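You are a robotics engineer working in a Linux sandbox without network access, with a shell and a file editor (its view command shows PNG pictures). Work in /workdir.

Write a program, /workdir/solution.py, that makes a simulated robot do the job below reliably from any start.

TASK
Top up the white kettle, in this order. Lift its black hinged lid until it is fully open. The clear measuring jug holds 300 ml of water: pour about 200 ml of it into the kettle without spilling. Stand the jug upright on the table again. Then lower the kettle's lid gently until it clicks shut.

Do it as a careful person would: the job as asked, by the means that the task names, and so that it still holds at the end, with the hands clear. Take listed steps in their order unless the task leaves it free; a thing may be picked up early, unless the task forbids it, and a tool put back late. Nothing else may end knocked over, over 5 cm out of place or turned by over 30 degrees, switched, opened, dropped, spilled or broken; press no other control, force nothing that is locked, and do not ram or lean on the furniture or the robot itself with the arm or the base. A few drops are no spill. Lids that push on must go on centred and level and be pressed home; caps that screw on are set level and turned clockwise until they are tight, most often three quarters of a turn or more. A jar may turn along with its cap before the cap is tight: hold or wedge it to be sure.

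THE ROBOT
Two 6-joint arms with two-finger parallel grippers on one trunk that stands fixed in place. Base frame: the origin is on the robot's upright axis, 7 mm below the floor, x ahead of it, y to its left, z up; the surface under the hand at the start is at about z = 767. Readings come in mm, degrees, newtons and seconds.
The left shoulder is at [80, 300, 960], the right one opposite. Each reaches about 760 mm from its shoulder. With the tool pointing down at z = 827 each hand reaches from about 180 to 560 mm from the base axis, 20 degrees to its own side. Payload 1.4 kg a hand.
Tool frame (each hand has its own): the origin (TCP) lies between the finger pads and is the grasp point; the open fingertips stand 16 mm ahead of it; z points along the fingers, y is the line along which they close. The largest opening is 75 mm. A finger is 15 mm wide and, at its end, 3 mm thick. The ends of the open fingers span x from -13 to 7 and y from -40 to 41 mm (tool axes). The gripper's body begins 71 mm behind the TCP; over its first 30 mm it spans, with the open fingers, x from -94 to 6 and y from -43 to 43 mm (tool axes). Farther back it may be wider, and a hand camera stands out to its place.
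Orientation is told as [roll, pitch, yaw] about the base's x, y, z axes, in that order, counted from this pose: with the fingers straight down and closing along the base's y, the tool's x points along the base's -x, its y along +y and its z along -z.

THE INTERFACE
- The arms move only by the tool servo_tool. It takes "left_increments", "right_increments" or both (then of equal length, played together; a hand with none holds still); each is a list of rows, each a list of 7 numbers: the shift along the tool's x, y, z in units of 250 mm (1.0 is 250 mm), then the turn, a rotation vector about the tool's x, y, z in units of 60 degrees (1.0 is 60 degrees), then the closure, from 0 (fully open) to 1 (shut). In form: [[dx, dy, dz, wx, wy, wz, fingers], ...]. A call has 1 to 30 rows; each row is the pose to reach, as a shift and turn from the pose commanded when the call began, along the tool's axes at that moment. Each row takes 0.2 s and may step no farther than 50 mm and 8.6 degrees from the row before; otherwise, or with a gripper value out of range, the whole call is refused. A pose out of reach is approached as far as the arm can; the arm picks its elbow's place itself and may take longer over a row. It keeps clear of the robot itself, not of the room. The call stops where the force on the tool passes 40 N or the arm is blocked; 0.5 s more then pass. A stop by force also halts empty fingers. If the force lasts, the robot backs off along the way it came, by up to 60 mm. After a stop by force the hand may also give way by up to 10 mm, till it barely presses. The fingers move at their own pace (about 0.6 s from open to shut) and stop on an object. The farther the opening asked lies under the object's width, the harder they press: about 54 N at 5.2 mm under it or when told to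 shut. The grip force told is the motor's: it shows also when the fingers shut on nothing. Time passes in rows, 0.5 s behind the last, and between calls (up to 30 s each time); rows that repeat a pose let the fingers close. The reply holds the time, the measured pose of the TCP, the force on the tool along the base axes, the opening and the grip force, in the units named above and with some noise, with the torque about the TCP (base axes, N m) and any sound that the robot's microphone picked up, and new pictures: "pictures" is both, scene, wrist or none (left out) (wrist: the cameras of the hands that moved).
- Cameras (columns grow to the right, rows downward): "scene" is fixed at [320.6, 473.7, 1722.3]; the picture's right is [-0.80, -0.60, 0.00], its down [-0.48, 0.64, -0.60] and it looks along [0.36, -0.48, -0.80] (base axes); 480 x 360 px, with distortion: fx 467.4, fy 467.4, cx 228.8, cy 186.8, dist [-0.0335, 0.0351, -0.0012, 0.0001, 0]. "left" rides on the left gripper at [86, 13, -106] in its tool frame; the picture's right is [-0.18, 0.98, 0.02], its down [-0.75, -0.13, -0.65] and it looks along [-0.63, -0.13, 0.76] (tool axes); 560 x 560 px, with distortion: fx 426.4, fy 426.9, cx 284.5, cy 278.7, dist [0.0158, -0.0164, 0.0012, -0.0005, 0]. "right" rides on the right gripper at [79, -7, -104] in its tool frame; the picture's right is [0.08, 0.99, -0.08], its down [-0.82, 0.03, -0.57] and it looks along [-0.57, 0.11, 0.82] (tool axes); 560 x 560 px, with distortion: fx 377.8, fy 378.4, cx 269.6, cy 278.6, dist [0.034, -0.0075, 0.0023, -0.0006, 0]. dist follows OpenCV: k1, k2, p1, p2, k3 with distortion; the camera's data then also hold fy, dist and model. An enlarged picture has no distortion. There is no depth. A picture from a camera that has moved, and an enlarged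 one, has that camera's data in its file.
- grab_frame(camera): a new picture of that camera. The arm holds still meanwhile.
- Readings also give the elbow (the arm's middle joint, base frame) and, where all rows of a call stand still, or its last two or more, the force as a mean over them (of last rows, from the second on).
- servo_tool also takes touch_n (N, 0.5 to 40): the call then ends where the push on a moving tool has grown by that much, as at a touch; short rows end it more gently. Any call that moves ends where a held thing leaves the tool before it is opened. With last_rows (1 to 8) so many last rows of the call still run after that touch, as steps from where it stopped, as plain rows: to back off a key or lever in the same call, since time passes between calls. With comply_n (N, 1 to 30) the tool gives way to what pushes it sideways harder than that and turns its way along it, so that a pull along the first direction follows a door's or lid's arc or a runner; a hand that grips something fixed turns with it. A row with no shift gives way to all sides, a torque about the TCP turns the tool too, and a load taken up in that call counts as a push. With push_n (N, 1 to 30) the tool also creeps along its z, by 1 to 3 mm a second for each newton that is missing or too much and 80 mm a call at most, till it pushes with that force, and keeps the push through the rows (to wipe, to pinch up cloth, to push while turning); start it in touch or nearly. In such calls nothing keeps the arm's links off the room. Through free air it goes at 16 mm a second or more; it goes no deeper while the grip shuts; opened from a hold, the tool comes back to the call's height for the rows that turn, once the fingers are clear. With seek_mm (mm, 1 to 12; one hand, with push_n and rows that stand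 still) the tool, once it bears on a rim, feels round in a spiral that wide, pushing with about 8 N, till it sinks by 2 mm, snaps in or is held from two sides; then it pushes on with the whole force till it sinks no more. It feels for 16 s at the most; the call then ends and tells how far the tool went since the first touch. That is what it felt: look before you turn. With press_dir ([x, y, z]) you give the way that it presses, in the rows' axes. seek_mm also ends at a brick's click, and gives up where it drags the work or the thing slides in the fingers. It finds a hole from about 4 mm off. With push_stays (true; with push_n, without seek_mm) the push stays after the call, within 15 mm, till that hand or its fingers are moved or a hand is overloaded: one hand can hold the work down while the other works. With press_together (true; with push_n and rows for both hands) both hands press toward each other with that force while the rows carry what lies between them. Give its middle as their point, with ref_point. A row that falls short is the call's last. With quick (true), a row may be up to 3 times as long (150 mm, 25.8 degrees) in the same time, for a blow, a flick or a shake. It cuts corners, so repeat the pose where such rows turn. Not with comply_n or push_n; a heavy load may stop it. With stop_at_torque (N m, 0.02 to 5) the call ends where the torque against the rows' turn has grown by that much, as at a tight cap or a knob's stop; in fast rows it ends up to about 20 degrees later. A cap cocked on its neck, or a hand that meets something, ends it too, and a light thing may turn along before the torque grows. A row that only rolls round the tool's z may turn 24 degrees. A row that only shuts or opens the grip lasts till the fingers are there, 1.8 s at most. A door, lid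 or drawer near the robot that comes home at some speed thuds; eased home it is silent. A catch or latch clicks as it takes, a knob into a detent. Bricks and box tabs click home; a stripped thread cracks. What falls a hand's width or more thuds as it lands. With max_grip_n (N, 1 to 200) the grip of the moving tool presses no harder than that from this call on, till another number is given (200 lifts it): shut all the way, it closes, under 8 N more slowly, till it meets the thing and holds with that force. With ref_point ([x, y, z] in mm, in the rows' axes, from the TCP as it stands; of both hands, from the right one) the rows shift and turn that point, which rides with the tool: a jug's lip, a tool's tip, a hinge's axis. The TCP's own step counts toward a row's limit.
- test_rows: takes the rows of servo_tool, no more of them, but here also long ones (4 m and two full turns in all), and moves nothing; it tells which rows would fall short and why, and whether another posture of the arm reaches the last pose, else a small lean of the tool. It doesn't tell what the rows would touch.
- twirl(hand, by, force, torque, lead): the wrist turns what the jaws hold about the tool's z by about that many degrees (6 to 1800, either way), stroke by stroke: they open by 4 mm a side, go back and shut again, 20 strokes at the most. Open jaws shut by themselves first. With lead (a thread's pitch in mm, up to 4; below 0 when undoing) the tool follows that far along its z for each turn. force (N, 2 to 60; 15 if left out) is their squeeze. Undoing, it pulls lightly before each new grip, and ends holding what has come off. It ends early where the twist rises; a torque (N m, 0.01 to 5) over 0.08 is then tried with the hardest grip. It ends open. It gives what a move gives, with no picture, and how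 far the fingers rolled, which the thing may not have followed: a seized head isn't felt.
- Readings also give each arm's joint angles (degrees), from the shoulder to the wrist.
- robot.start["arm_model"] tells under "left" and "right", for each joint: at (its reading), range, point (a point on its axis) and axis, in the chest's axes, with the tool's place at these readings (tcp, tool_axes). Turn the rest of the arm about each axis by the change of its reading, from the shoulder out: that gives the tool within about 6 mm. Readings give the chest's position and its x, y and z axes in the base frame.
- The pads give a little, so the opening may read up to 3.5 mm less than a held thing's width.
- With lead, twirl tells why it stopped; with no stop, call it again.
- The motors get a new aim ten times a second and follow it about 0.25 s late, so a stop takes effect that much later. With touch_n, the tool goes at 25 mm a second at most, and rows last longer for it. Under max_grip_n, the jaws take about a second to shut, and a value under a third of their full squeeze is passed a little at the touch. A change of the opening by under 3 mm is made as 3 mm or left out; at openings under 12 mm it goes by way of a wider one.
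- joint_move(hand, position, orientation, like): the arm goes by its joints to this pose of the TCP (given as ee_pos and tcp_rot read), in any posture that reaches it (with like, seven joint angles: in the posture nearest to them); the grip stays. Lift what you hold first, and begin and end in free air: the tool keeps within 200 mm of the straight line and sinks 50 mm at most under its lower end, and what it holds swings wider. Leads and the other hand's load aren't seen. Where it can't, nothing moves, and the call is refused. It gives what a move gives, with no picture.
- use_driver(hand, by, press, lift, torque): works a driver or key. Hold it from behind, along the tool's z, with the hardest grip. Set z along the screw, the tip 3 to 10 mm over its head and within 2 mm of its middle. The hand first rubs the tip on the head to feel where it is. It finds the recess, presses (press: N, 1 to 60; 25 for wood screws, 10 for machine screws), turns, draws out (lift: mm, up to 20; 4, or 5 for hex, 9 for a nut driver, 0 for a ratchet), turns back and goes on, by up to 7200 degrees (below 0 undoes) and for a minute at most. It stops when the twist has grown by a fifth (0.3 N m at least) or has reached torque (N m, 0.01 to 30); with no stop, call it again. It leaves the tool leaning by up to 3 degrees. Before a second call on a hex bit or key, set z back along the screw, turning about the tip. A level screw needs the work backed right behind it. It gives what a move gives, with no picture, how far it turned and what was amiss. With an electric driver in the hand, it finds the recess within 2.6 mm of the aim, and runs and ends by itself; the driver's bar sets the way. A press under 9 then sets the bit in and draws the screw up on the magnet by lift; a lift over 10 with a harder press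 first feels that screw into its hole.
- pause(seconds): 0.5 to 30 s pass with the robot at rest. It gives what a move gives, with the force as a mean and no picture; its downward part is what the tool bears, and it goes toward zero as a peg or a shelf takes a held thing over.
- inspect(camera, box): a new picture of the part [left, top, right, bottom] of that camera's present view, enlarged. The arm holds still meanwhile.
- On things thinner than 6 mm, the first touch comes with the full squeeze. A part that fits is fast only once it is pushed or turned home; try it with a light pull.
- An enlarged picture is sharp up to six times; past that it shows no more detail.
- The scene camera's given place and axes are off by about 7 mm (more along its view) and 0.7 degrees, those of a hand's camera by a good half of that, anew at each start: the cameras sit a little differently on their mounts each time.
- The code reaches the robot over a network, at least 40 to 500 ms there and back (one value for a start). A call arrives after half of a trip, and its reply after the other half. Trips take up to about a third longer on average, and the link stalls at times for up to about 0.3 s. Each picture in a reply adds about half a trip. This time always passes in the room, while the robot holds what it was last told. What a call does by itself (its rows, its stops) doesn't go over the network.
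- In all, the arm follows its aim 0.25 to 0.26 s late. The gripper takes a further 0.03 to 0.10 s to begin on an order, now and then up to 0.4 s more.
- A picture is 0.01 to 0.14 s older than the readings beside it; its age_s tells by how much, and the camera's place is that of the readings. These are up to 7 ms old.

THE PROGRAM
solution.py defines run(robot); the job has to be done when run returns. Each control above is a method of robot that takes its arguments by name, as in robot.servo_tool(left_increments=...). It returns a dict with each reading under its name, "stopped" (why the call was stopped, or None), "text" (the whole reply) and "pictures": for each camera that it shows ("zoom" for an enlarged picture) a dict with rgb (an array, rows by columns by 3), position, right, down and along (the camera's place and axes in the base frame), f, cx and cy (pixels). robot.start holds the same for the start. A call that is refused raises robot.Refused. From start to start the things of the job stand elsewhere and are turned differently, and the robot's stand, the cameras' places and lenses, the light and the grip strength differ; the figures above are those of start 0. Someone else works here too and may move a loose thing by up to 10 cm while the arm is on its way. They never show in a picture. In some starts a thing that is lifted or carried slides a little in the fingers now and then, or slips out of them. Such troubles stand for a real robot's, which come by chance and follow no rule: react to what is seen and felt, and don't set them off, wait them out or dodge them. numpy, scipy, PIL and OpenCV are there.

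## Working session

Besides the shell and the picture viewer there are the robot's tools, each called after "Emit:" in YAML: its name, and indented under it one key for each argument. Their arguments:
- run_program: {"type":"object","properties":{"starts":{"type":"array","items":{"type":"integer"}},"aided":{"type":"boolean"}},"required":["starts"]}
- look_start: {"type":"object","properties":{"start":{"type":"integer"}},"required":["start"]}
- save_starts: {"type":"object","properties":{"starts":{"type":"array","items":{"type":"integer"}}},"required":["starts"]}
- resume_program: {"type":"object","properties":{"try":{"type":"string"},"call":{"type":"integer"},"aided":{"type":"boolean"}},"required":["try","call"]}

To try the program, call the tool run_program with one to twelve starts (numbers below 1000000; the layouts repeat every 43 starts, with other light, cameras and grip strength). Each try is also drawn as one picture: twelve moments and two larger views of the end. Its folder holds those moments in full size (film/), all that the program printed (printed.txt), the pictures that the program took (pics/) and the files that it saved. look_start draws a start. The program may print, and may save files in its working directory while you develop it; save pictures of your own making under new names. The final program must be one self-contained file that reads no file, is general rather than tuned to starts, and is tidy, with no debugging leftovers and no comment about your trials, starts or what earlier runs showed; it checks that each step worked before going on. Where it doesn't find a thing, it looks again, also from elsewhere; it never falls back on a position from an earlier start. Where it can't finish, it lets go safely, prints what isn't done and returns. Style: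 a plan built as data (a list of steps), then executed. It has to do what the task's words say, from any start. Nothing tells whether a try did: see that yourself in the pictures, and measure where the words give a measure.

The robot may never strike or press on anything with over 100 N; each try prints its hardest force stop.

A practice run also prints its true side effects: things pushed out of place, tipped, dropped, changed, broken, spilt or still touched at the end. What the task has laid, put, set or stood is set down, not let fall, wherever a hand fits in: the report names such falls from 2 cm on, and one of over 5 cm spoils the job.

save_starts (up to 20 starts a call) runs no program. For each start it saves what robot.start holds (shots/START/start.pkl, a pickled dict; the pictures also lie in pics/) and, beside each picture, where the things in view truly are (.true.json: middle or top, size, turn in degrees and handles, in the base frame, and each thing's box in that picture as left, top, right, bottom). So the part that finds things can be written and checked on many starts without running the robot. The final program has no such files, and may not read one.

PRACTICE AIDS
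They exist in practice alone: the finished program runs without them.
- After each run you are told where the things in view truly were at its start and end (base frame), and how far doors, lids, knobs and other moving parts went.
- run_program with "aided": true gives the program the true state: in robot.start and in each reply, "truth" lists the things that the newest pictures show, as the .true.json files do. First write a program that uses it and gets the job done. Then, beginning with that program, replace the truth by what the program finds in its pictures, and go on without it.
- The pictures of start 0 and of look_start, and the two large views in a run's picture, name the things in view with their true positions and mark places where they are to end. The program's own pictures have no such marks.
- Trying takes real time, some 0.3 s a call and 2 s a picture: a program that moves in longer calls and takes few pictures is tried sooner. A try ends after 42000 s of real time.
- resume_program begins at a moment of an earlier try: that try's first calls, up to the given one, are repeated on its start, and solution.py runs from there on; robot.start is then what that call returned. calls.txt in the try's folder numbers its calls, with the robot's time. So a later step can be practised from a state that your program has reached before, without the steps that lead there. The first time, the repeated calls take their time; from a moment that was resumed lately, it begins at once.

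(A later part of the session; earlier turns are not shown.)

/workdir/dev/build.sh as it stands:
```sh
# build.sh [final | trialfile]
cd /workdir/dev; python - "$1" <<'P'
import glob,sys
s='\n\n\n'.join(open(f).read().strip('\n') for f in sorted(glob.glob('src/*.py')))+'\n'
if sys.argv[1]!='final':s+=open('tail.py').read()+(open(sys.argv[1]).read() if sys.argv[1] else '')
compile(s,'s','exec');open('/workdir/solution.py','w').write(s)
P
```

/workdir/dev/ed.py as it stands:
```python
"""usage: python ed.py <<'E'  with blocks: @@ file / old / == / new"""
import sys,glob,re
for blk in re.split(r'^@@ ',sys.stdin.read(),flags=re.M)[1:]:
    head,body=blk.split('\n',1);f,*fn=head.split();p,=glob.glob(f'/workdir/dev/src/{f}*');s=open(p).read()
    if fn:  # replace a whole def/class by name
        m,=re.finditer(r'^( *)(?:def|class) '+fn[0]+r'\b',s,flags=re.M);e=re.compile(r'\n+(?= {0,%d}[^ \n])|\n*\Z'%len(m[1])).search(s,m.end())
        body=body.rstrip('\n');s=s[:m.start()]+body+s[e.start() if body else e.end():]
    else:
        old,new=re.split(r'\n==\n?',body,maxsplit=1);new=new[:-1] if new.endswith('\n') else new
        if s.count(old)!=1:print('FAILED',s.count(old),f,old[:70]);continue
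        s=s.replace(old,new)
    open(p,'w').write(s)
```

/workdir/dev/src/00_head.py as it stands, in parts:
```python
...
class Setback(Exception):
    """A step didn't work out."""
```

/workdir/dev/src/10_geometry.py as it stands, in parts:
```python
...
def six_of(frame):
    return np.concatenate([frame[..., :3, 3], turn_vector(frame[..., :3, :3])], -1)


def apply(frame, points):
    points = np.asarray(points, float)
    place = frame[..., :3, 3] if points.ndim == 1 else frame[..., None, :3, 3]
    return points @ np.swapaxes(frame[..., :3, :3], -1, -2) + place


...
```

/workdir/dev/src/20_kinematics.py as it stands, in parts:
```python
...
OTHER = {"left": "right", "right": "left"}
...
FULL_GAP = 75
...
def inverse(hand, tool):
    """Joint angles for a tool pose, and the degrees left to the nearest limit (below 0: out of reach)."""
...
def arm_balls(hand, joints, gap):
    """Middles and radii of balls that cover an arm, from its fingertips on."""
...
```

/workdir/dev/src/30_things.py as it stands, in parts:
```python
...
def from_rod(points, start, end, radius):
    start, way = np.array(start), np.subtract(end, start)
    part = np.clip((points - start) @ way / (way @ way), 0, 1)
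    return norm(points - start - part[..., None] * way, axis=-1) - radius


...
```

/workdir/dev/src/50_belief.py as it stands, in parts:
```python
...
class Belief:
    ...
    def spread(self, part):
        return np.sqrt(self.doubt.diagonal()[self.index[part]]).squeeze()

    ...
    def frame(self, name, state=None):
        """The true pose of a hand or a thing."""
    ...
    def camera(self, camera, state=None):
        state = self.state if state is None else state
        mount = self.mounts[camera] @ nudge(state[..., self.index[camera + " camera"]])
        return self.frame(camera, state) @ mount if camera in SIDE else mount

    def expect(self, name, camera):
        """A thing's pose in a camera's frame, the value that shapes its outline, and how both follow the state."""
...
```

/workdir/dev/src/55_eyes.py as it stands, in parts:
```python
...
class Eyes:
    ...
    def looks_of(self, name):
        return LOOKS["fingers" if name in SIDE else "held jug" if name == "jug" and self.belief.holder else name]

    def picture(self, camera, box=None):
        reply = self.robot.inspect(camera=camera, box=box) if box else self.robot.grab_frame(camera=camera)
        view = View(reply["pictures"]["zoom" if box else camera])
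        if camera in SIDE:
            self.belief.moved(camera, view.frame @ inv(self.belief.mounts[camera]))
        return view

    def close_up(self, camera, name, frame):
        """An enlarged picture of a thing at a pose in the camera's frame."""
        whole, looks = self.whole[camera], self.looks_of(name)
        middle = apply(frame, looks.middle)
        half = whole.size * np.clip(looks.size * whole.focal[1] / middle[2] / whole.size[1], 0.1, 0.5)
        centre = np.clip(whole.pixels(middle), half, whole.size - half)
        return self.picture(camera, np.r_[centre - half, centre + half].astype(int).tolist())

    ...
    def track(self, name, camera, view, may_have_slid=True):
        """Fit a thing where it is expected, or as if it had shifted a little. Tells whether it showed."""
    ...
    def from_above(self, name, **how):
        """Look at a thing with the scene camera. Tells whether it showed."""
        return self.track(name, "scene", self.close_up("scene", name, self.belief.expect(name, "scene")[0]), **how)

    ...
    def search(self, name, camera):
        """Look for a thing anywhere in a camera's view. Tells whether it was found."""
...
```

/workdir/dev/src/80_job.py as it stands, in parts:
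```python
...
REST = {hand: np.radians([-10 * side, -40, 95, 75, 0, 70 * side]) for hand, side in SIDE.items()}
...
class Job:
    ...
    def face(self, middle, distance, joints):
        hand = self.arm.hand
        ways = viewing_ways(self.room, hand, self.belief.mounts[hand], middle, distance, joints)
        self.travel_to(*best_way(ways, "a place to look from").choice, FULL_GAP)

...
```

```bash
cd /workdir/dev && python ed.py <<'E'
@@ 30 from_trunk
def from_trunk(points):
    """Distance of points from the robot's mast, its shoulders and the plate that these stand on."""
    points = np.concatenate([points[..., :1], abs(points[..., 1:])], -1)
    return np.minimum.reduce([
        from_rod(points, (0, 0, 0), (0, 0, 1800), 60),
        from_rod(points, (73, 300, 0), (73, 300, 960), 55),
        from_rod(points, (50, 0, 823), (50, 375, 823), 45),
        from_rod(points, (128, 0, 823), (128, 375, 823), 45)])
@@ 40
FIT_NOISE = np.diag([0.8, 0.8, 0.8, 0.35, 0.35, 0.5, 0.5]) ** 2
==
FIT_NOISE = np.diag([1.4, 1.4, 1.4, 0.6, 0.6, 0.5, 0.5]) ** 2
@@ 50
PLAY = np.array([0.3, 0.3, 0.3, 0.5, 0.7, 0.7])
==
PLAY = np.array([0.15, 0.15, 0.15, 0.25, 0.25, 0.25])
@@ 50
[4, 4, 7, 0.45
==
[4.5, 4.5, 11, 0.45
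@@ 50
[1.1, 1.1, 1.1, 1.3, 2.7, 2.7]
==
[0.45, 0.55, 0.55, 2.6, 1.5, 2.6]
@@ 50
[2.4, 2.4, 4.5, 0.3
==
[2.4, 2.4, 6, 0.3
@@ 55
# faint: the weakest edge that counts; enough: the least match of a true fit; middle and size: a ball round the thing.
Looks = namedtuple("Looks", "outline body faint enough middle size")
LOOKS = {"kettle": Looks(kettle_outline, kettle_body, 0.03, 0.24, (20, 0, 135), 165),
         "jug": Looks(jug_outline, jug_body, 0.012, 0.2, (10, 0, 75), 115),
         "held jug": Looks(glass_outline, None, 0.012, 0.17, (10, 0, 75), 125),
         "fingers": Looks(finger_outline, None, 0.03, 0.45, None, None)}
==
# faint: the weakest edge that counts; match and score: the least of a true fit; middle and size: a ball round it.
Looks = namedtuple("Looks", "outline body faint match score middle size")
LOOKS = {"kettle": Looks(kettle_outline, kettle_body, 0.03, 0.23, 27, (20, 0, 135), 165),
         "jug": Looks(jug_outline, jug_body, 0.012, 0.23, 22, (10, 0, 75), 115),
         "held jug": Looks(glass_outline, None, 0.012, 0.17, 15, (10, 0, 75), 125),
         "fingers": Looks(finger_outline, None, 0.03, 0.55, 15, None, None)}
@@ 55
        if fits[best].match < self.looks_of(name).enough or fits[best].score < 15:
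==
        if fits[best].match < self.looks_of(name).match or fits[best].score < self.looks_of(name).score:
@@ 55
            if score > 30 and
==
            if score > 48 and
@@ 55 from_above
    def from_afar(self, camera, name, **how):
        """Look at a thing in an enlarged picture. Tells whether it showed."""
        return self.track(name, camera, self.close_up(camera, name, self.belief.expect(name, camera)[0]), **how)
@@ 55 from_hand
    def from_hand(self, hand, name):
        """Look at a thing with a hand's camera. Tells whether it showed."""
        view = self.picture(hand)
        if self.belief.gaps[hand] > FULL_GAP - 3:
            self.track(hand, hand, view)
        return self.track(name, hand, view)
@@ 80
            if self.eyes.search(name, hand):
==
            if self.eyes.search(name, hand) or self.eyes.search(name, "scene"):
@@ 80 watch
    def watch(self, name):
        """Make sure that a thing is still where it was, and measure it."""
        before, eyes, hand = self.belief.frame(name), self.eyes, self.arm.hand
        if not (eyes.from_afar("scene", name) | eyes.from_hand(hand, name) or eyes.from_afar(OTHER[hand], name)):
            raise Setback(f"the {name} doesn't show where it stood")
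        if (abs(six_of(inv(before) @ self.belief.frame(name))) > [35, 35, 35, 15, 15, 15]).any():
            raise Setback(f"the {name} has moved")
@@ 80 look_at
    def look_at(self, name, joints):
        """Look at the whole of a thing, with the arm not far from some joint angles."""
        self.face(apply(self.belief.frame(name), LOOKS[name].middle), 2.3 * LOOKS[name].size, joints)
        self.watch(name)

    def learn_offsets(self, name, joints):
        """Look at a thing in unlike postures, as long as it's unsure how far the joints are off."""
        for sign in np.sign(joints[5]) * np.array([-1, 1]):
            if self.belief.spread(self.arm.hand + " offset").max() > 0.55:
                self.look_at(name, np.r_[joints[:4], 0, sign * 1.2])
@@ 80
        self.eyes.from_above(name)
        return self.belief[part]
==
        self.eyes.from_afar("scene", name)
        return self.belief[part]
@@ 80
        self.look_at(name, inverse(self.arm.hand, self.belief.frame(name) @ hover)[0])
==
        joints = inverse(self.arm.hand, self.belief.frame(name) @ hover)[0]
        self.learn_offsets(name, joints)
        self.look_at(name, joints)
@@ 80
self.eyes.from_above("jug", may
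==
self.eyes.from_afar("scene", "jug", may
@@ 80
" play": PLAY / 2})
==
" play": PLAY})
E
python - <<'E'
from load import *
for h,q in(('left',(-2.4,-48.4,149.7,29.9,5.8,-17.1)),('left',(-3,-47.6,148.5,31,6.1,-11.7)),('right',(-4.5,-38.7,140.8,48.1,-15.2,8.5)),('left',np.degrees(REST['left']))):
    M,R=arm_balls(h,np.radians(q),75);d=from_trunk(M)-R;print(d.min(),d.argmin(),M[d.argmin()])
E
grep -n from_above src/*; bash build.sh
```

```text
2.317324222239833 29 [144.8 262.7 968.2]
-4.177708633426391 29 [142.4 274.2 971. ]
-20.25195904675536 29 [ 116.6 -298.3  999.4]
32.512797999576904 33 [  -3.9  311.3 1061.1]
```

```bash
cd /workdir/dev && ls src && wc -l src/* && cat build.sh && cat src/00_head.py src/10_geometry.py src/20_kinematics.py src/30_things.py
```

```text
00_head.py
10_geometry.py
20_kinematics.py
30_things.py
35_outlines.py
40_vision.py
50_belief.py
55_eyes.py
60_room.py
62_ways.py
70_arm.py
80_job.py
90_plan.py
   21 src/00_head.py
   74 src/10_geometry.py
   75 src/20_kinematics.py
   87 src/30_things.py
  160 src/35_outlines.py
  123 src/40_vision.py
  119 src/50_belief.py
  137 src/55_eyes.py
   89 src/60_room.py
  159 src/62_ways.py
  111 src/70_arm.py
  356 src/80_job.py
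   45 src/90_plan.py
 1556 total
# build.sh [final | trialfile]
cd /workdir/dev; python - "$1" <<'P'
import glob,sys
s='\n\n\n'.join(open(f).read().strip('\n') for f in sorted(glob.glob('src/*.py')))+'\n'
if sys.argv[1]!='final':s+=open('tail.py').read()+(open(sys.argv[1]).read() if sys.argv[1] else '')
compile(s,'s','exec');open('/workdir/solution.py','w').write(s)
P
"""Top up the kettle: lift its lid, pour 200 ml from the jug, put the jug back, shut the lid.

Lengths are in mm. Angles are in degrees, except joint angles, which are in radians.
A pose is a 4 x 4 matrix; most functions also take stacks of them.
"""
from collections import namedtuple
from heapq import heappop, heappush

import cv2
import numpy as np
from numpy.linalg import inv, norm
from scipy.spatial.transform import Rotation

FILLED_ML = 300
POURED_ML = 200
TABLE_ABOUT = 762
PINCH_GAP = 40


class Setback(Exception):
    """A step didn't work out."""
# ---------------------------------------------------------------- geometry

UP = np.array([0., 0., 1.])


def turn(vector):
    """Rotation matrix of a rotation vector."""
    vector = np.asarray(vector, float)
    matrices = Rotation.from_rotvec(vector.reshape(-1, 3), degrees=True).as_matrix()
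    return matrices.reshape(vector.shape + (3,))


def turn_vector(matrix):
    return Rotation.from_matrix(matrix.reshape(-1, 3, 3)).as_rotvec(degrees=True).reshape(matrix.shape[:-1])


def pose(rotation=np.eye(3), place=(0, 0, 0)):
    rotation, place = np.asarray(rotation, float), np.asarray(place, float)
    result = np.zeros(np.broadcast_shapes(rotation.shape[:-2], place.shape[:-1]) + (4, 4))
    result[..., :3, :3], result[..., :3, 3], result[..., 3, 3] = rotation, place, 1
    return result


def shift(x=0, y=0, z=0):
    return pose(place=np.stack(np.broadcast_arrays(x, y, z), -1))


def about(axis, angle):
    return pose(turn(np.asarray(angle, float)[..., None] * np.eye(3)["xyz".index(axis)]))


def nudge(six):
    """Pose made of a shift and a rotation vector."""
    return pose(turn(six[..., 3:]), six[..., :3])


def six_of(frame):
    return np.concatenate([frame[..., :3, 3], turn_vector(frame[..., :3, :3])], -1)


def apply(frame, points):
    points = np.asarray(points, float)
    place = frame[..., :3, 3] if points.ndim == 1 else frame[..., None, :3, 3]
    return points @ np.swapaxes(frame[..., :3, :3], -1, -2) + place


def unit(vector):
    return vector / (norm(vector, axis=-1, keepdims=True) + 1e-12)


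def wrap(angle):
    return (angle + 180) % 360 - 180


def bearing(vector):
    return np.degrees(np.arctan2(vector[..., 1], vector[..., 0]))


def tilt_of(frame):
    return np.degrees(np.arccos(np.clip(frame[..., 2, 2], -1, 1)))


def between(start, end, mm, degrees):
    """Poses on the straight way from start (left out) to end, no farther apart than given."""
    spin = turn_vector(end[:3, :3] @ start[:3, :3].T)
    way = end[:3, 3] - start[:3, 3]
    count = int(max(norm(way) / mm, norm(spin) / degrees)) + 1
    part = np.arange(1, count + 1)[:, None] / count
    return pose(turn(spin * part) @ start[:3, :3], start[:3, 3] + way * part)


def grid(*axes):
    """Every combination of the given values, as one flat array for each axis."""
    return [values.ravel() for values in np.meshgrid(*axes, indexing="ij")]
# ---------------------------------------------------------------- the arms' geometry

SIDE = {"left": 1, "right": -1}
OTHER = {"left": "right", "right": "left"}
SHOULDER = {hand: np.array([60., 300 * side, 960]) for hand, side in SIDE.items()}
LOWEST = np.radians([-140, -88, 2, -88, -88, -118])
HIGHEST = np.radians([140, 118, 175, 88, 88, 118])
FULL_GAP = 75
FORWARD = pose([[0, 0, 1], [0, 1, 0], [-1, 0, 0]])  # fingers along x, closing along y, camera below

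# Balls (x, y, z, radius) in the tool frame that cover the gripper and its camera.
GRIPPER_BALLS = np.array([(x, y, -77, 19) for x in (-78, -44, -10) for y in (-42, 0, 42)]
                         + [(-44, 0, -108, 33), (-44, 0, -138, 33), (10, 0, -120, 12), (45, 0, -120, 12),
                            (88, 0, -118, 24)], float)
# The same for one finger, with y counted outward from its pad.
FINGER_BALLS = np.array([(-1, 2, 8, 7), (-14, 3, -5, 7), (0, 5, -18, 7), (-30, 5, -20, 7), (-3, 10, -45, 11),
                         (-28, 10, -45, 11), (-55, 8, -45, 10), (-85, 6, -56, 9)], float)
TOUCHING_BALLS = 10  # so many of an arm's balls, from the first on, may touch what it works on


def chain(hand, joints):
    """Tool pose, the joints' middles from the shoulder outward, and the axis of the fifth joint."""
    q = [np.asarray(joints, float)[..., i, None] for i in range(6)]
    out = np.cos(q[0]) * [1, 0, 0] + np.sin(q[0]) * [0, 1, 0]

    def leaning(angle):
        return np.sin(angle) * out + np.cos(angle) * UP

    shoulder = SHOULDER[hand] + 20 * out
    elbow = shoulder + 264 * leaning(q[1])
    wrist = elbow + 245 * leaning(q[1] + q[2]) + 60 * leaning(q[1] + q[2] - np.pi / 2)
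    bend = q[1] + q[2] + q[3]
    knuckle = wrist + 74 * leaning(bend)
    z = np.cos(q[4]) * leaning(bend) + np.sin(q[4]) * np.cross(UP, out)
    axis = leaning(bend + np.pi / 2)
    x = np.cos(q[5]) * axis + np.sin(q[5]) * np.cross(z, axis)
    tool = pose(np.stack([x, np.cross(z, x), z], -1), knuckle + 166.3 * z + 44 * x)
    return tool, (shoulder, elbow, wrist, knuckle), axis


def forward(hand, joints):
    return chain(hand, joints)[0]


def inverse(hand, tool):
    """Joint angles for a tool pose, and the degrees left to the nearest limit (below 0: out of reach)."""
    x, z = tool[..., :3, 0], tool[..., :3, 2]
    knuckle = tool[..., :3, 3] - 166.3 * z - 44 * x - SHOULDER[hand]
    q1 = np.arctan2(knuckle[..., 1], knuckle[..., 0])
    c, s = np.cos(q1), np.sin(q1)
    bend = (np.arctan2(z[..., 0] * c + z[..., 1] * s, z[..., 2]) + 0.5) % (2 * np.pi) - 0.5
    q5 = np.arcsin(np.clip(z[..., 1] * c - z[..., 0] * s, -1, 1))
    axis = np.stack([np.cos(bend) * c, np.cos(bend) * s, -np.sin(bend)], -1)
    q6 = np.arctan2((np.cross(z, axis) * x).sum(-1), (axis * x).sum(-1))
    out = np.hypot(knuckle[..., 0], knuckle[..., 1]) - 20 - 74 * np.sin(bend)
    high = knuckle[..., 2] - 74 * np.cos(bend)
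    forearm = np.hypot(245, 60)
    cosine = (out ** 2 + high ** 2 - 264 ** 2 - forearm ** 2) / (2 * 264 * forearm)
    fold = np.arccos(np.clip(cosine, -1, 1))
    q2 = np.arctan2(out, high) - np.arctan2(forearm * np.sin(fold), 264 + forearm * np.cos(fold))
    q3 = fold + np.arctan2(60, 245)
    joints = np.stack([q1, q2, q3, bend - q2 - q3, q5, q6], -1)
    spare = np.minimum(joints - LOWEST, HIGHEST - joints).min(-1)
    return joints, np.degrees(np.minimum(spare, np.where(cosine < 1, fold / 2, 1 - cosine)))


def arm_balls(hand, joints, gap):
    """Middles and radii of balls that cover an arm, from its fingertips on."""
    tool, (shoulder, elbow, wrist, knuckle), axis = chain(hand, joints)
    finger = FINGER_BALLS + [0, gap / 2, 0, 0]
    local = np.vstack([np.stack([finger, finger * [1, -1, 1, 1]], 1).reshape(-1, 4), GRIPPER_BALLS])
    links = [knuckle, knuckle - 55 * axis, wrist - 30 * axis, (shoulder + elbow) / 2]
    links += [wrist + (elbow - wrist) * part for part in (0, 0.2, 0.45, 0.7, 1)]
    middles = np.concatenate([apply(tool, local[:, :3]), np.stack(links, -2)], -2)
    return middles, np.r_[local[:, 3], [40] * len(links)]
# ---------------------------------------------------------------- the kettle and the jug
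# Each has its frame on the table under its axis, with x toward its handle.

LID_OPEN = 82
KNOB = np.array([-13., 0, 219])
LIP = np.array([-71., 0, 144])
JUG_FLOOR = 4.2
OUTFLOW_RADIUS = 61.3  # a little short of the lip, for the water stands that much higher while it runs

JUG_BALLS = np.array([(r * np.cos(a), r * np.sin(a), z, 8) for a in np.radians(np.arange(0, 360, 30))
                      for r, z in ((45, 8), (47, 50), (49, 95), (52, 138))]
                     + [(-66, 0, 140, 5), (-53, 0, 117, 6), (86, 0, 125, 14), (90, 0, 85, 14), (89, 0, 40, 14)])


def lid_pose(angle):
    return shift(61, 0, 198) @ about("y", angle) @ shift(-61, 0, -198)


def jug_inside(z):
    return 48.4 + 0.0615 * z


def volume_at(level):
    """Millilitres in the upright jug, as its scale tells them."""
    return np.pi * (jug_inside(level) ** 3 - jug_inside(JUG_FLOOR) ** 3) / (3 * 0.0615) / 1000


def level_of(volume):
    levels = np.arange(JUG_FLOOR, LIP[2])
    return np.interp(volume, volume_at(levels), levels)


def kept_at(tilt):
    """Millilitres that stay in the jug when it is tipped toward its spout."""
    z = np.arange(JUG_FLOOR + 0.5, LIP[2])
    surface = (LIP[2] - z) / np.tan(np.radians(np.asarray(tilt)[..., None])) - OUTFLOW_RADIUS
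    wet = np.arccos(np.clip(-surface / jug_inside(z), -1, 1))
    return (jug_inside(z) ** 2 * (wet - np.sin(2 * wet) / 2)).sum(-1) / 1000


def tilt_keeping(volume):
    tilts = np.arange(88, 30, -0.5)
    return np.interp(volume, kept_at(tilts), tilts)


def from_rod(points, start, end, radius):
    start, way = np.array(start), np.subtract(end, start)
    part = np.clip((points - start) @ way / (way @ way), 0, 1)
    return norm(points - start - part[..., None] * way, axis=-1) - radius


def from_drum(points, radius, bottom, top):
    side = np.hypot(points[..., 0], points[..., 1]) - radius
    end = np.maximum(bottom - points[..., 2], points[..., 2] - top)
    return np.hypot(np.maximum(side, 0), np.maximum(end, 0)) + np.minimum(np.maximum(side, end), 0)


def from_kettle(points, lid):
    """Distance of points in its frame from the kettle."""
    on_lid = apply(inv(lid_pose(lid)), points)
    return np.minimum.reduce([
        from_drum(points, np.clip(81.5 - 0.11 * points[..., 2], 60, 80), 0, 195),
        from_rod(points, (-56, 0, 160), (-70, 0, 189), 8),
        from_rod(points, (60, 0, 177), (115, 0, 178), 12),
        from_rod(points, (120, 0, 172), (128, 0, 50), 12),
        from_rod(points, (124, 0, 46), (75, 0, 33), 12),
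        from_rod(points, (40, -69, 18), (58, -100, 18), 20),
        np.maximum(from_drum(on_lid, 60, 189, 202), -43 - on_lid[..., 0]),
        norm(on_lid - KNOB, axis=-1) - 12])


def from_jug(points):
    """Distance of points in its frame from the jug."""
    return np.minimum.reduce([
        from_drum(points, 60, 0, 145),
        from_rod(points, (-64, 0, 138), (88, 0, 127), 10),
        from_rod(points, (92, 0, 122), (90, 0, 36), 12)])


def from_trunk(points):
    """Distance of points from the robot's mast, its shoulders and the plate that these stand on."""
    points = np.concatenate([points[..., :1], abs(points[..., 1:])], -1)
    return np.minimum.reduce([
        from_rod(points, (0, 0, 0), (0, 0, 1800), 60),
        from_rod(points, (73, 300, 0), (73, 300, 960), 55),
        from_rod(points, (50, 0, 823), (50, 375, 823), 45),
        from_rod(points, (128, 0, 823), (128, 375, 823), 45)])
```

```bash
cd /workdir/dev && cat src/60_room.py src/62_ways.py
```

```text
# ---------------------------------------------------------------- keeping clear


class Room(namedtuple("Room", "kettle lid jug hold arms")):
    """What the arms must keep clear of. Hold is the jug's pose in the tool frame while it is carried, else None."""

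    @classmethod
    def of(cls, belief):
        hold = inv(belief.frame(belief.holder)) @ belief.frame("jug") if belief.holder else None
        arms = {hand: chain(hand, belief.true_joints(hand)) for hand in SIDE}
        return cls(belief.frame("kettle"), belief["lid"], belief.stand("jug"), hold, arms)

    def from_unknown(self, points):
        """How far points are from where other things may stand: behind and beside the kettle and the jug."""
        flat, kettle, jug = points[..., :2], self.kettle[:2, 3], self.jug[:2, 3]
        left, right = (SHOULDER[hand][:2] for hand in SIDE)
        lanes = [(left, right, 420), (left, kettle, 290), (right, kettle, 290),
                 (left, jug, 165), (right, jug, 165), (kettle, jug, 165)]
        return np.maximum.reduce([points[..., 2] - self.kettle[2, 3] - 280] + [-from_rod(flat, *lane) for lane in lanes])

    def from_other_arm(self, hand, points):
        tool, (_, *links), _ = self.arms[OTHER[hand]]
        links += [apply(tool, (-20, 0, -40)), apply(tool, (70, 0, -118))]
        return np.minimum.reduce([from_rod(points, start, end, 65) for start, end in zip(links, links[1:])])

    def clearance(self, hand, joints, gap, touched=None):
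        """The least distance of an arm and its load from anything, but for its fingers from the thing touched."""
        middles, radii = arm_balls(hand, joints, gap)
        from_table = middles[..., 2] - self.kettle[2, 3] - radii
        if self.hold is not None:
            load = apply(forward(hand, joints) @ self.hold, JUG_BALLS[:, :3])
            middles, radii = np.concatenate([middles, load], -2), np.r_[radii, JUG_BALLS[:, 3]]
            if touched != "table":
                from_table = middles[..., 2] - self.kettle[2, 3] - radii
        apart = {"kettle": from_kettle(apply(inv(self.kettle), middles), self.lid), "trunk": from_trunk(middles),
                 "arm": self.from_other_arm(hand, middles), "unknown": self.from_unknown(middles)}
        if self.hold is None:
            apart["jug"] = from_jug(apply(inv(self.jug), middles))
        if touched in apart:
            apart[touched][..., :TOUCHING_BALLS] = np.inf
            apart[touched][..., :2 * len(FINGER_BALLS) + len(GRIPPER_BALLS)] += 12  # the hand is guided by sight here
        return np.minimum((np.minimum.reduce(list(apart.values())) - radii).min(-1), from_table.min(-1))

    def strain(self, hand, tools, gap, touched=None):
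        """How tight each of some paths (rows of tool poses) is: 0 if roomy, infinite if it can't be done."""
        joints, spare = inverse(hand, tools)
        spare, clear = spare.min(-1), np.zeros(len(tools))
        fit = spare > 1
        if fit.any():
            room = self._replace(hold=self.hold[fit]) if np.ndim(self.hold) > 2 else self
            clear[fit] = room.clearance(hand, joints[fit], gap, touched).min(-1)
        return np.where(clear > 3, (np.maximum(16 - spare, 0) / 6) ** 2 + (np.maximum(22 - clear, 0) / 9) ** 2, np.inf)

    def route(self, hand, start, end, gap):
        """Joint angles to pass through on a free way, with a carried jug tipped too little to spill."""
        def free(joints):
            tools = forward(hand, joints)
            wanted = np.minimum((least + 0.15 * norm(tools[:, None, :3, 3] - ends[:, :3, 3], axis=-1)).min(1), roomy)
            upright = self.hold is None or tilt_of(tools @ self.hold) < max(tilt_of(ends @ self.hold).max() + 4, 30)
            return upright & (self.clearance(hand, joints, gap) >= wanted)

        least = np.minimum(self.clearance(hand, np.array([start, end]), gap) - 3, 30)
        ends = forward(hand, np.array([start, end]))
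        random = np.random.default_rng(0)
        for count, roomy in ((120, 30), (250, 20), (300, 10)):
            aside = random.normal([-30, 0, 50, 0, 0, 0], [70, 70, 60, 8, 8, 18], (3000, 6))
            aside *= random.uniform(0.2, 2.6, (3000, 1))
            tools = forward(hand, start + random.random((3000, 1)) * (end - start))
            stops, spare = inverse(hand, pose(turn(aside[:, 3:]) @ tools[:, :3, :3], tools[:, :3, 3] + aside[:, :3]))
            way = shortest_way(np.vstack([start, end, stops[(spare > 6) & free(stops)][:count]]), free)
            if way is not None:
                return way
        raise Setback(f"the {hand} arm finds no free way")


def shortest_way(stops, free):
    """The stops on the shortest free way from the first stop (left out) to the second, if there is one."""
    lengths = norm(stops[:, None] - stops, axis=-1) + 0.1 * (1 - np.eye(len(stops)))
    queue, reached = [(0, 0, [0, 0])], set()
    while queue:
        _, length, way = heappop(queue)
        if way[-1] in reached or not free(np.linspace(*stops[way[-2:]], 24)).all():
            continue
        if way[-1] == 1:
            return stops[way[2:]]
        reached.add(way[-1])
        for stop, so_far in enumerate(length + lengths[way[-1]]):
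            heappush(queue, (so_far + lengths[stop, 1], so_far, way + [stop]))
    return None
# ---------------------------------------------------------------- ways to work the lid and the jug

Way = namedtuple("Way", "cost hand choice")
SHIFTING_COST = 2.5
TWISTING_COST = 2.5


def best_way(ways, what):
    way = min(ways, key=lambda way: way.cost, default=Way(np.inf, None, None))
    if np.isinf(way.cost):
        raise Setback(f"no arm reaches {what}")
    return way


def cheapest(hand, costs, *choices):
    return Way(costs.min(), hand, [choice[costs.argmin()] for choice in choices])


def fork(heading, side, tip, slope, gap):
    """Tool pose in the kettle's frame with one finger above the other, and the lower one's tip at a point."""
    return (pose(place=tip) @ about("y", slope) @ about("z", heading) @ FORWARD @ about("z", 90 * side)
            @ shift(-1, side * gap / 2, -16))


def fork_on_lid(heading, side, last_slope, angles, gap):
    """Tool poses with the lower finger under the lid's front edge."""
    slope = np.interp(angles, [0, LID_OPEN], [0, 1]) * (last_slope - 15) + 15
    return fork(heading, side, apply(lid_pose(angles), (-25, 0, 191)), slope, gap)


def fork_over_lid(heading, side, slope):
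    """Tool poses and gaps with which the upper finger hooks the open lid and draws it onto the lower one."""
    angles = np.linspace(LID_OPEN, 58, 7)
    gaps = np.linspace(26 / np.cos(np.radians(LID_OPEN - slope)), 32, 7)
    return fork(heading, side, apply(lid_pose(angles), (-36, 0, 208)), slope, -gaps), gaps


def fork_ways(room):
    swing, side, last_slope = grid(np.arange(-60, 16, 5), [1, -1], [15, 25, 35, 45])
    heading, column = swing * side, np.s_[:, None]
    paths = np.concatenate([
        fork(heading[column], side[column], [(-70, 0, 222), (-34, 0, 184)], 45, FULL_GAP),
        shift(z=[0, 0, 0, 20]) @ fork_on_lid(heading[column], side[column], last_slope[column], [0, 45, 90, 85], 60)], 1)
    for hand in SIDE:
        strain = room._replace(lid=0).strain(hand, room.kettle @ paths, FULL_GAP, "kettle")
        yield cheapest(hand, strain + ((swing + 18) / 26) ** 2 + ((45 - last_slope) / 20) ** 2, heading, side, last_slope)


def on_knob(heading, slope):
    """Tool pose in the lid's frame that takes the knob from two sides."""
    return shift(*KNOB) @ about("z", heading) @ about("y", slope) @ FORWARD @ shift(4, 0, -4)


def knob_ways(room, twist):
    heading, slope = grid(np.arange(0, 360, 10), [25, 30, 37, 45, 55, 70])
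    grips = about("z", [0, twist / 2, twist]) @ on_knob(heading, slope)[:, None]
    paths = room.kettle @ np.concatenate([grips, shift(z=35) @ grips], 1)
    for hand in SIDE:
        yield cheapest(hand, room.strain(hand, paths, 55, "kettle") + (70 - slope) / 40, heading, slope)


def pinch(around, lean, flip):
    """Tool pose in the jug's frame with one finger inside its wall and one outside.

    A finger is a flat wedge; it dips in until it is 50 mm wide at the rim.
    """
    back, front = np.tan(np.radians([lean, lean - 44.4]))
    depth = np.minimum(50 / (back - front), 48)
    return (about("z", around) @ shift(57, 0, 145) @ about("y", 3) @ shift(0, flip * depth * (back + front) / 2, -depth)
            @ about("x", lean * flip) @ about("z", 90 * flip) @ about("y", 180) @ shift(-7, 0, -28))


AROUND, LEAN, FLIP = grid(np.r_[-145:-39:15, 40:146:15], [-15, 0, 15, 30, 45, 58, 65], [1, -1])
PINCHES = pinch(AROUND, LEAN, FLIP)
PINCH_COSTS = ((LEAN - 22) / 38) ** 4 + (abs(AROUND) > 135)
FIT_TO_POUR = (abs(AROUND) < 135) & (LEAN < 60)


def tipped(heading, tilt):
    """Pose in the kettle's frame of the jug as it pours toward a heading."""
    tilt = np.asarray(tilt, float)
    aim = -18 - 14 * np.sin(np.radians(heading)) ** 2  # from the side, the jug must pass before the open lid
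    back, high = np.interp(tilt, [35, 50], [60, 10]), np.interp(tilt, [35, 50, 75], [240, 242, 224])
    return shift(aim) @ about("z", heading + 180) @ shift(back, 0, high) @ about("y", -tilt) @ shift(*-LIP)


def pouring_costs(room, hand, grips):
    """For each grip on the jug: the strain of its best pour, and that pour's heading."""
    headings = np.arange(-100, 101, 10)
    which, heading = grid(np.arange(len(grips)), headings)
    paths = room.kettle @ tipped(heading[:, None], [35, 50, 64, 78]) @ grips[which, None]
    costs = room._replace(lid=LID_OPEN, hold=inv(grips[which, None])).strain(hand, paths, 4) + (heading / 120) ** 4
    costs = costs.reshape(len(grips), -1)
    return costs.min(1), headings[costs.argmin(1)]


def picking_costs(room, hand, jugs, wanted):
    """For each pose of the jug (rows), the cost of taking it with each of the wanted pinches (columns)."""
    costs = np.full((len(jugs), len(PINCHES)), np.inf)
    for row, jug in zip(costs, jugs):
        paths = shift(z=[0, 42]) @ jug @ PINCHES[wanted, None]
        row[wanted] = room._replace(jug=jug).strain(hand, paths, PINCH_GAP, "jug") + PINCH_COSTS[wanted]
    return costs


def serving_costs(room):
    """For each hand, the cost of pouring with each pinch."""
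    return {hand: np.where(FIT_TO_POUR, pouring_costs(room, hand, PINCHES)[0], np.inf) for hand in SIDE}


def serving_ways(room, pours):
    for hand, pour in pours.items():
        yield cheapest(hand, picking_costs(room, hand, [room.jug], np.isfinite(pour))[0] + pour, PINCHES)


def shifting_ways(room, pours, places):
    """Ways to stand the jug anew: where it can be taken for pouring, or else nearer to such a pose."""
    place, yaw = grid(np.arange(len(places)), np.arange(-180, 180, 20))
    jugs = pose(room.jug[:3, :3], places[place]) @ about("z", yaw)
    free = from_kettle(apply(inv(room.kettle) @ jugs, JUG_BALLS[:, :3]), room.lid).min(1) > 35
    jugs, yaw = jugs[free], yaw[free]
    serve = np.min([(picking_costs(room, hand, jugs, pour < 6) + pour).min(1) for hand, pour in pours.items()], 0)
    apart = norm(jugs[:, None, :3, 3] - jugs[:, :3, 3], axis=-1) / 60 + abs(wrap(yaw[:, None] - yaw)) / 90
    ahead = (serve + apart + SHIFTING_COST * (apart > 0)).min(1) + norm(jugs[:, :3, 3] - room.jug[:3, 3], axis=1) / 200
    for hand in SIDE:
        take = picking_costs(room, hand, [room.jug], np.isfinite(PINCH_COSTS))[0]
        costs = take + picking_costs(room, hand, jugs, np.isfinite(take)) + (ahead + abs(yaw) / 200)[:, None]
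        jug, grip = np.unravel_index(costs.argmin(), costs.shape)
        yield Way(costs.min() + SHIFTING_COST, hand, (PINCHES[grip], jugs[jug]))


def standing_ways(room, hand, places):
    """Poses, near to where it stood, in which the carried jug can be stood."""
    place, yaw = grid(np.arange(len(places)), np.arange(-60, 61, 10))
    jugs = pose(room.jug[:3, :3], places[place]) @ about("z", yaw)
    strain = room.strain(hand, shift(z=[0, 42]) @ jugs[:, None] @ inv(room.hold), PINCH_GAP, "table")
    yield cheapest(hand, strain + norm(places[place] - room.jug[:3, 3], axis=1) / 12 + abs(yaw) / 10, jugs)


def twisting_ways(room):
    """Ways to turn the kettle by its knob, or to leave it, so that its lid and its mouth are within reach."""
    for twist in (0, 20, -20, 40, -40, 60, -60, 80, -80, 100, -100):
        turned = room._replace(kettle=room.kettle @ about("z", twist))
        cost = min(way.cost for way in fork_ways(turned)) + min(pour.min() for pour in serving_costs(turned).values())
        if not twist:
            yield Way(cost, None, None)
            if cost < TWISTING_COST + 1:
                return
        for way in knob_ways(room, twist):
            yield Way(cost + TWISTING_COST + abs(twist) / 50 + way.cost / 2, way.hand, (*way.choice, twist))


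def viewing_ways(room, hand, mount, middle, distance, joints):
    """Tool poses, near to some joint angles, from which the hand's camera sees a point above its fingers."""
    heading, slope, roll = grid(np.arange(0, 360, 15), [20, 35, 50], np.arange(0, 360, 20))
    tools = (pose(place=middle) @ about("z", heading) @ about("y", slope) @ FORWARD @ about("z", roll)
             @ shift(z=-distance) @ about("x", -13) @ inv(mount))
    costs = 3 * room.strain(hand, tools[:, None] @ shift(z=[0, 25]), FULL_GAP)
    yield cheapest(hand, costs + norm(inverse(hand, tools)[0] - joints, axis=1), tools)
```

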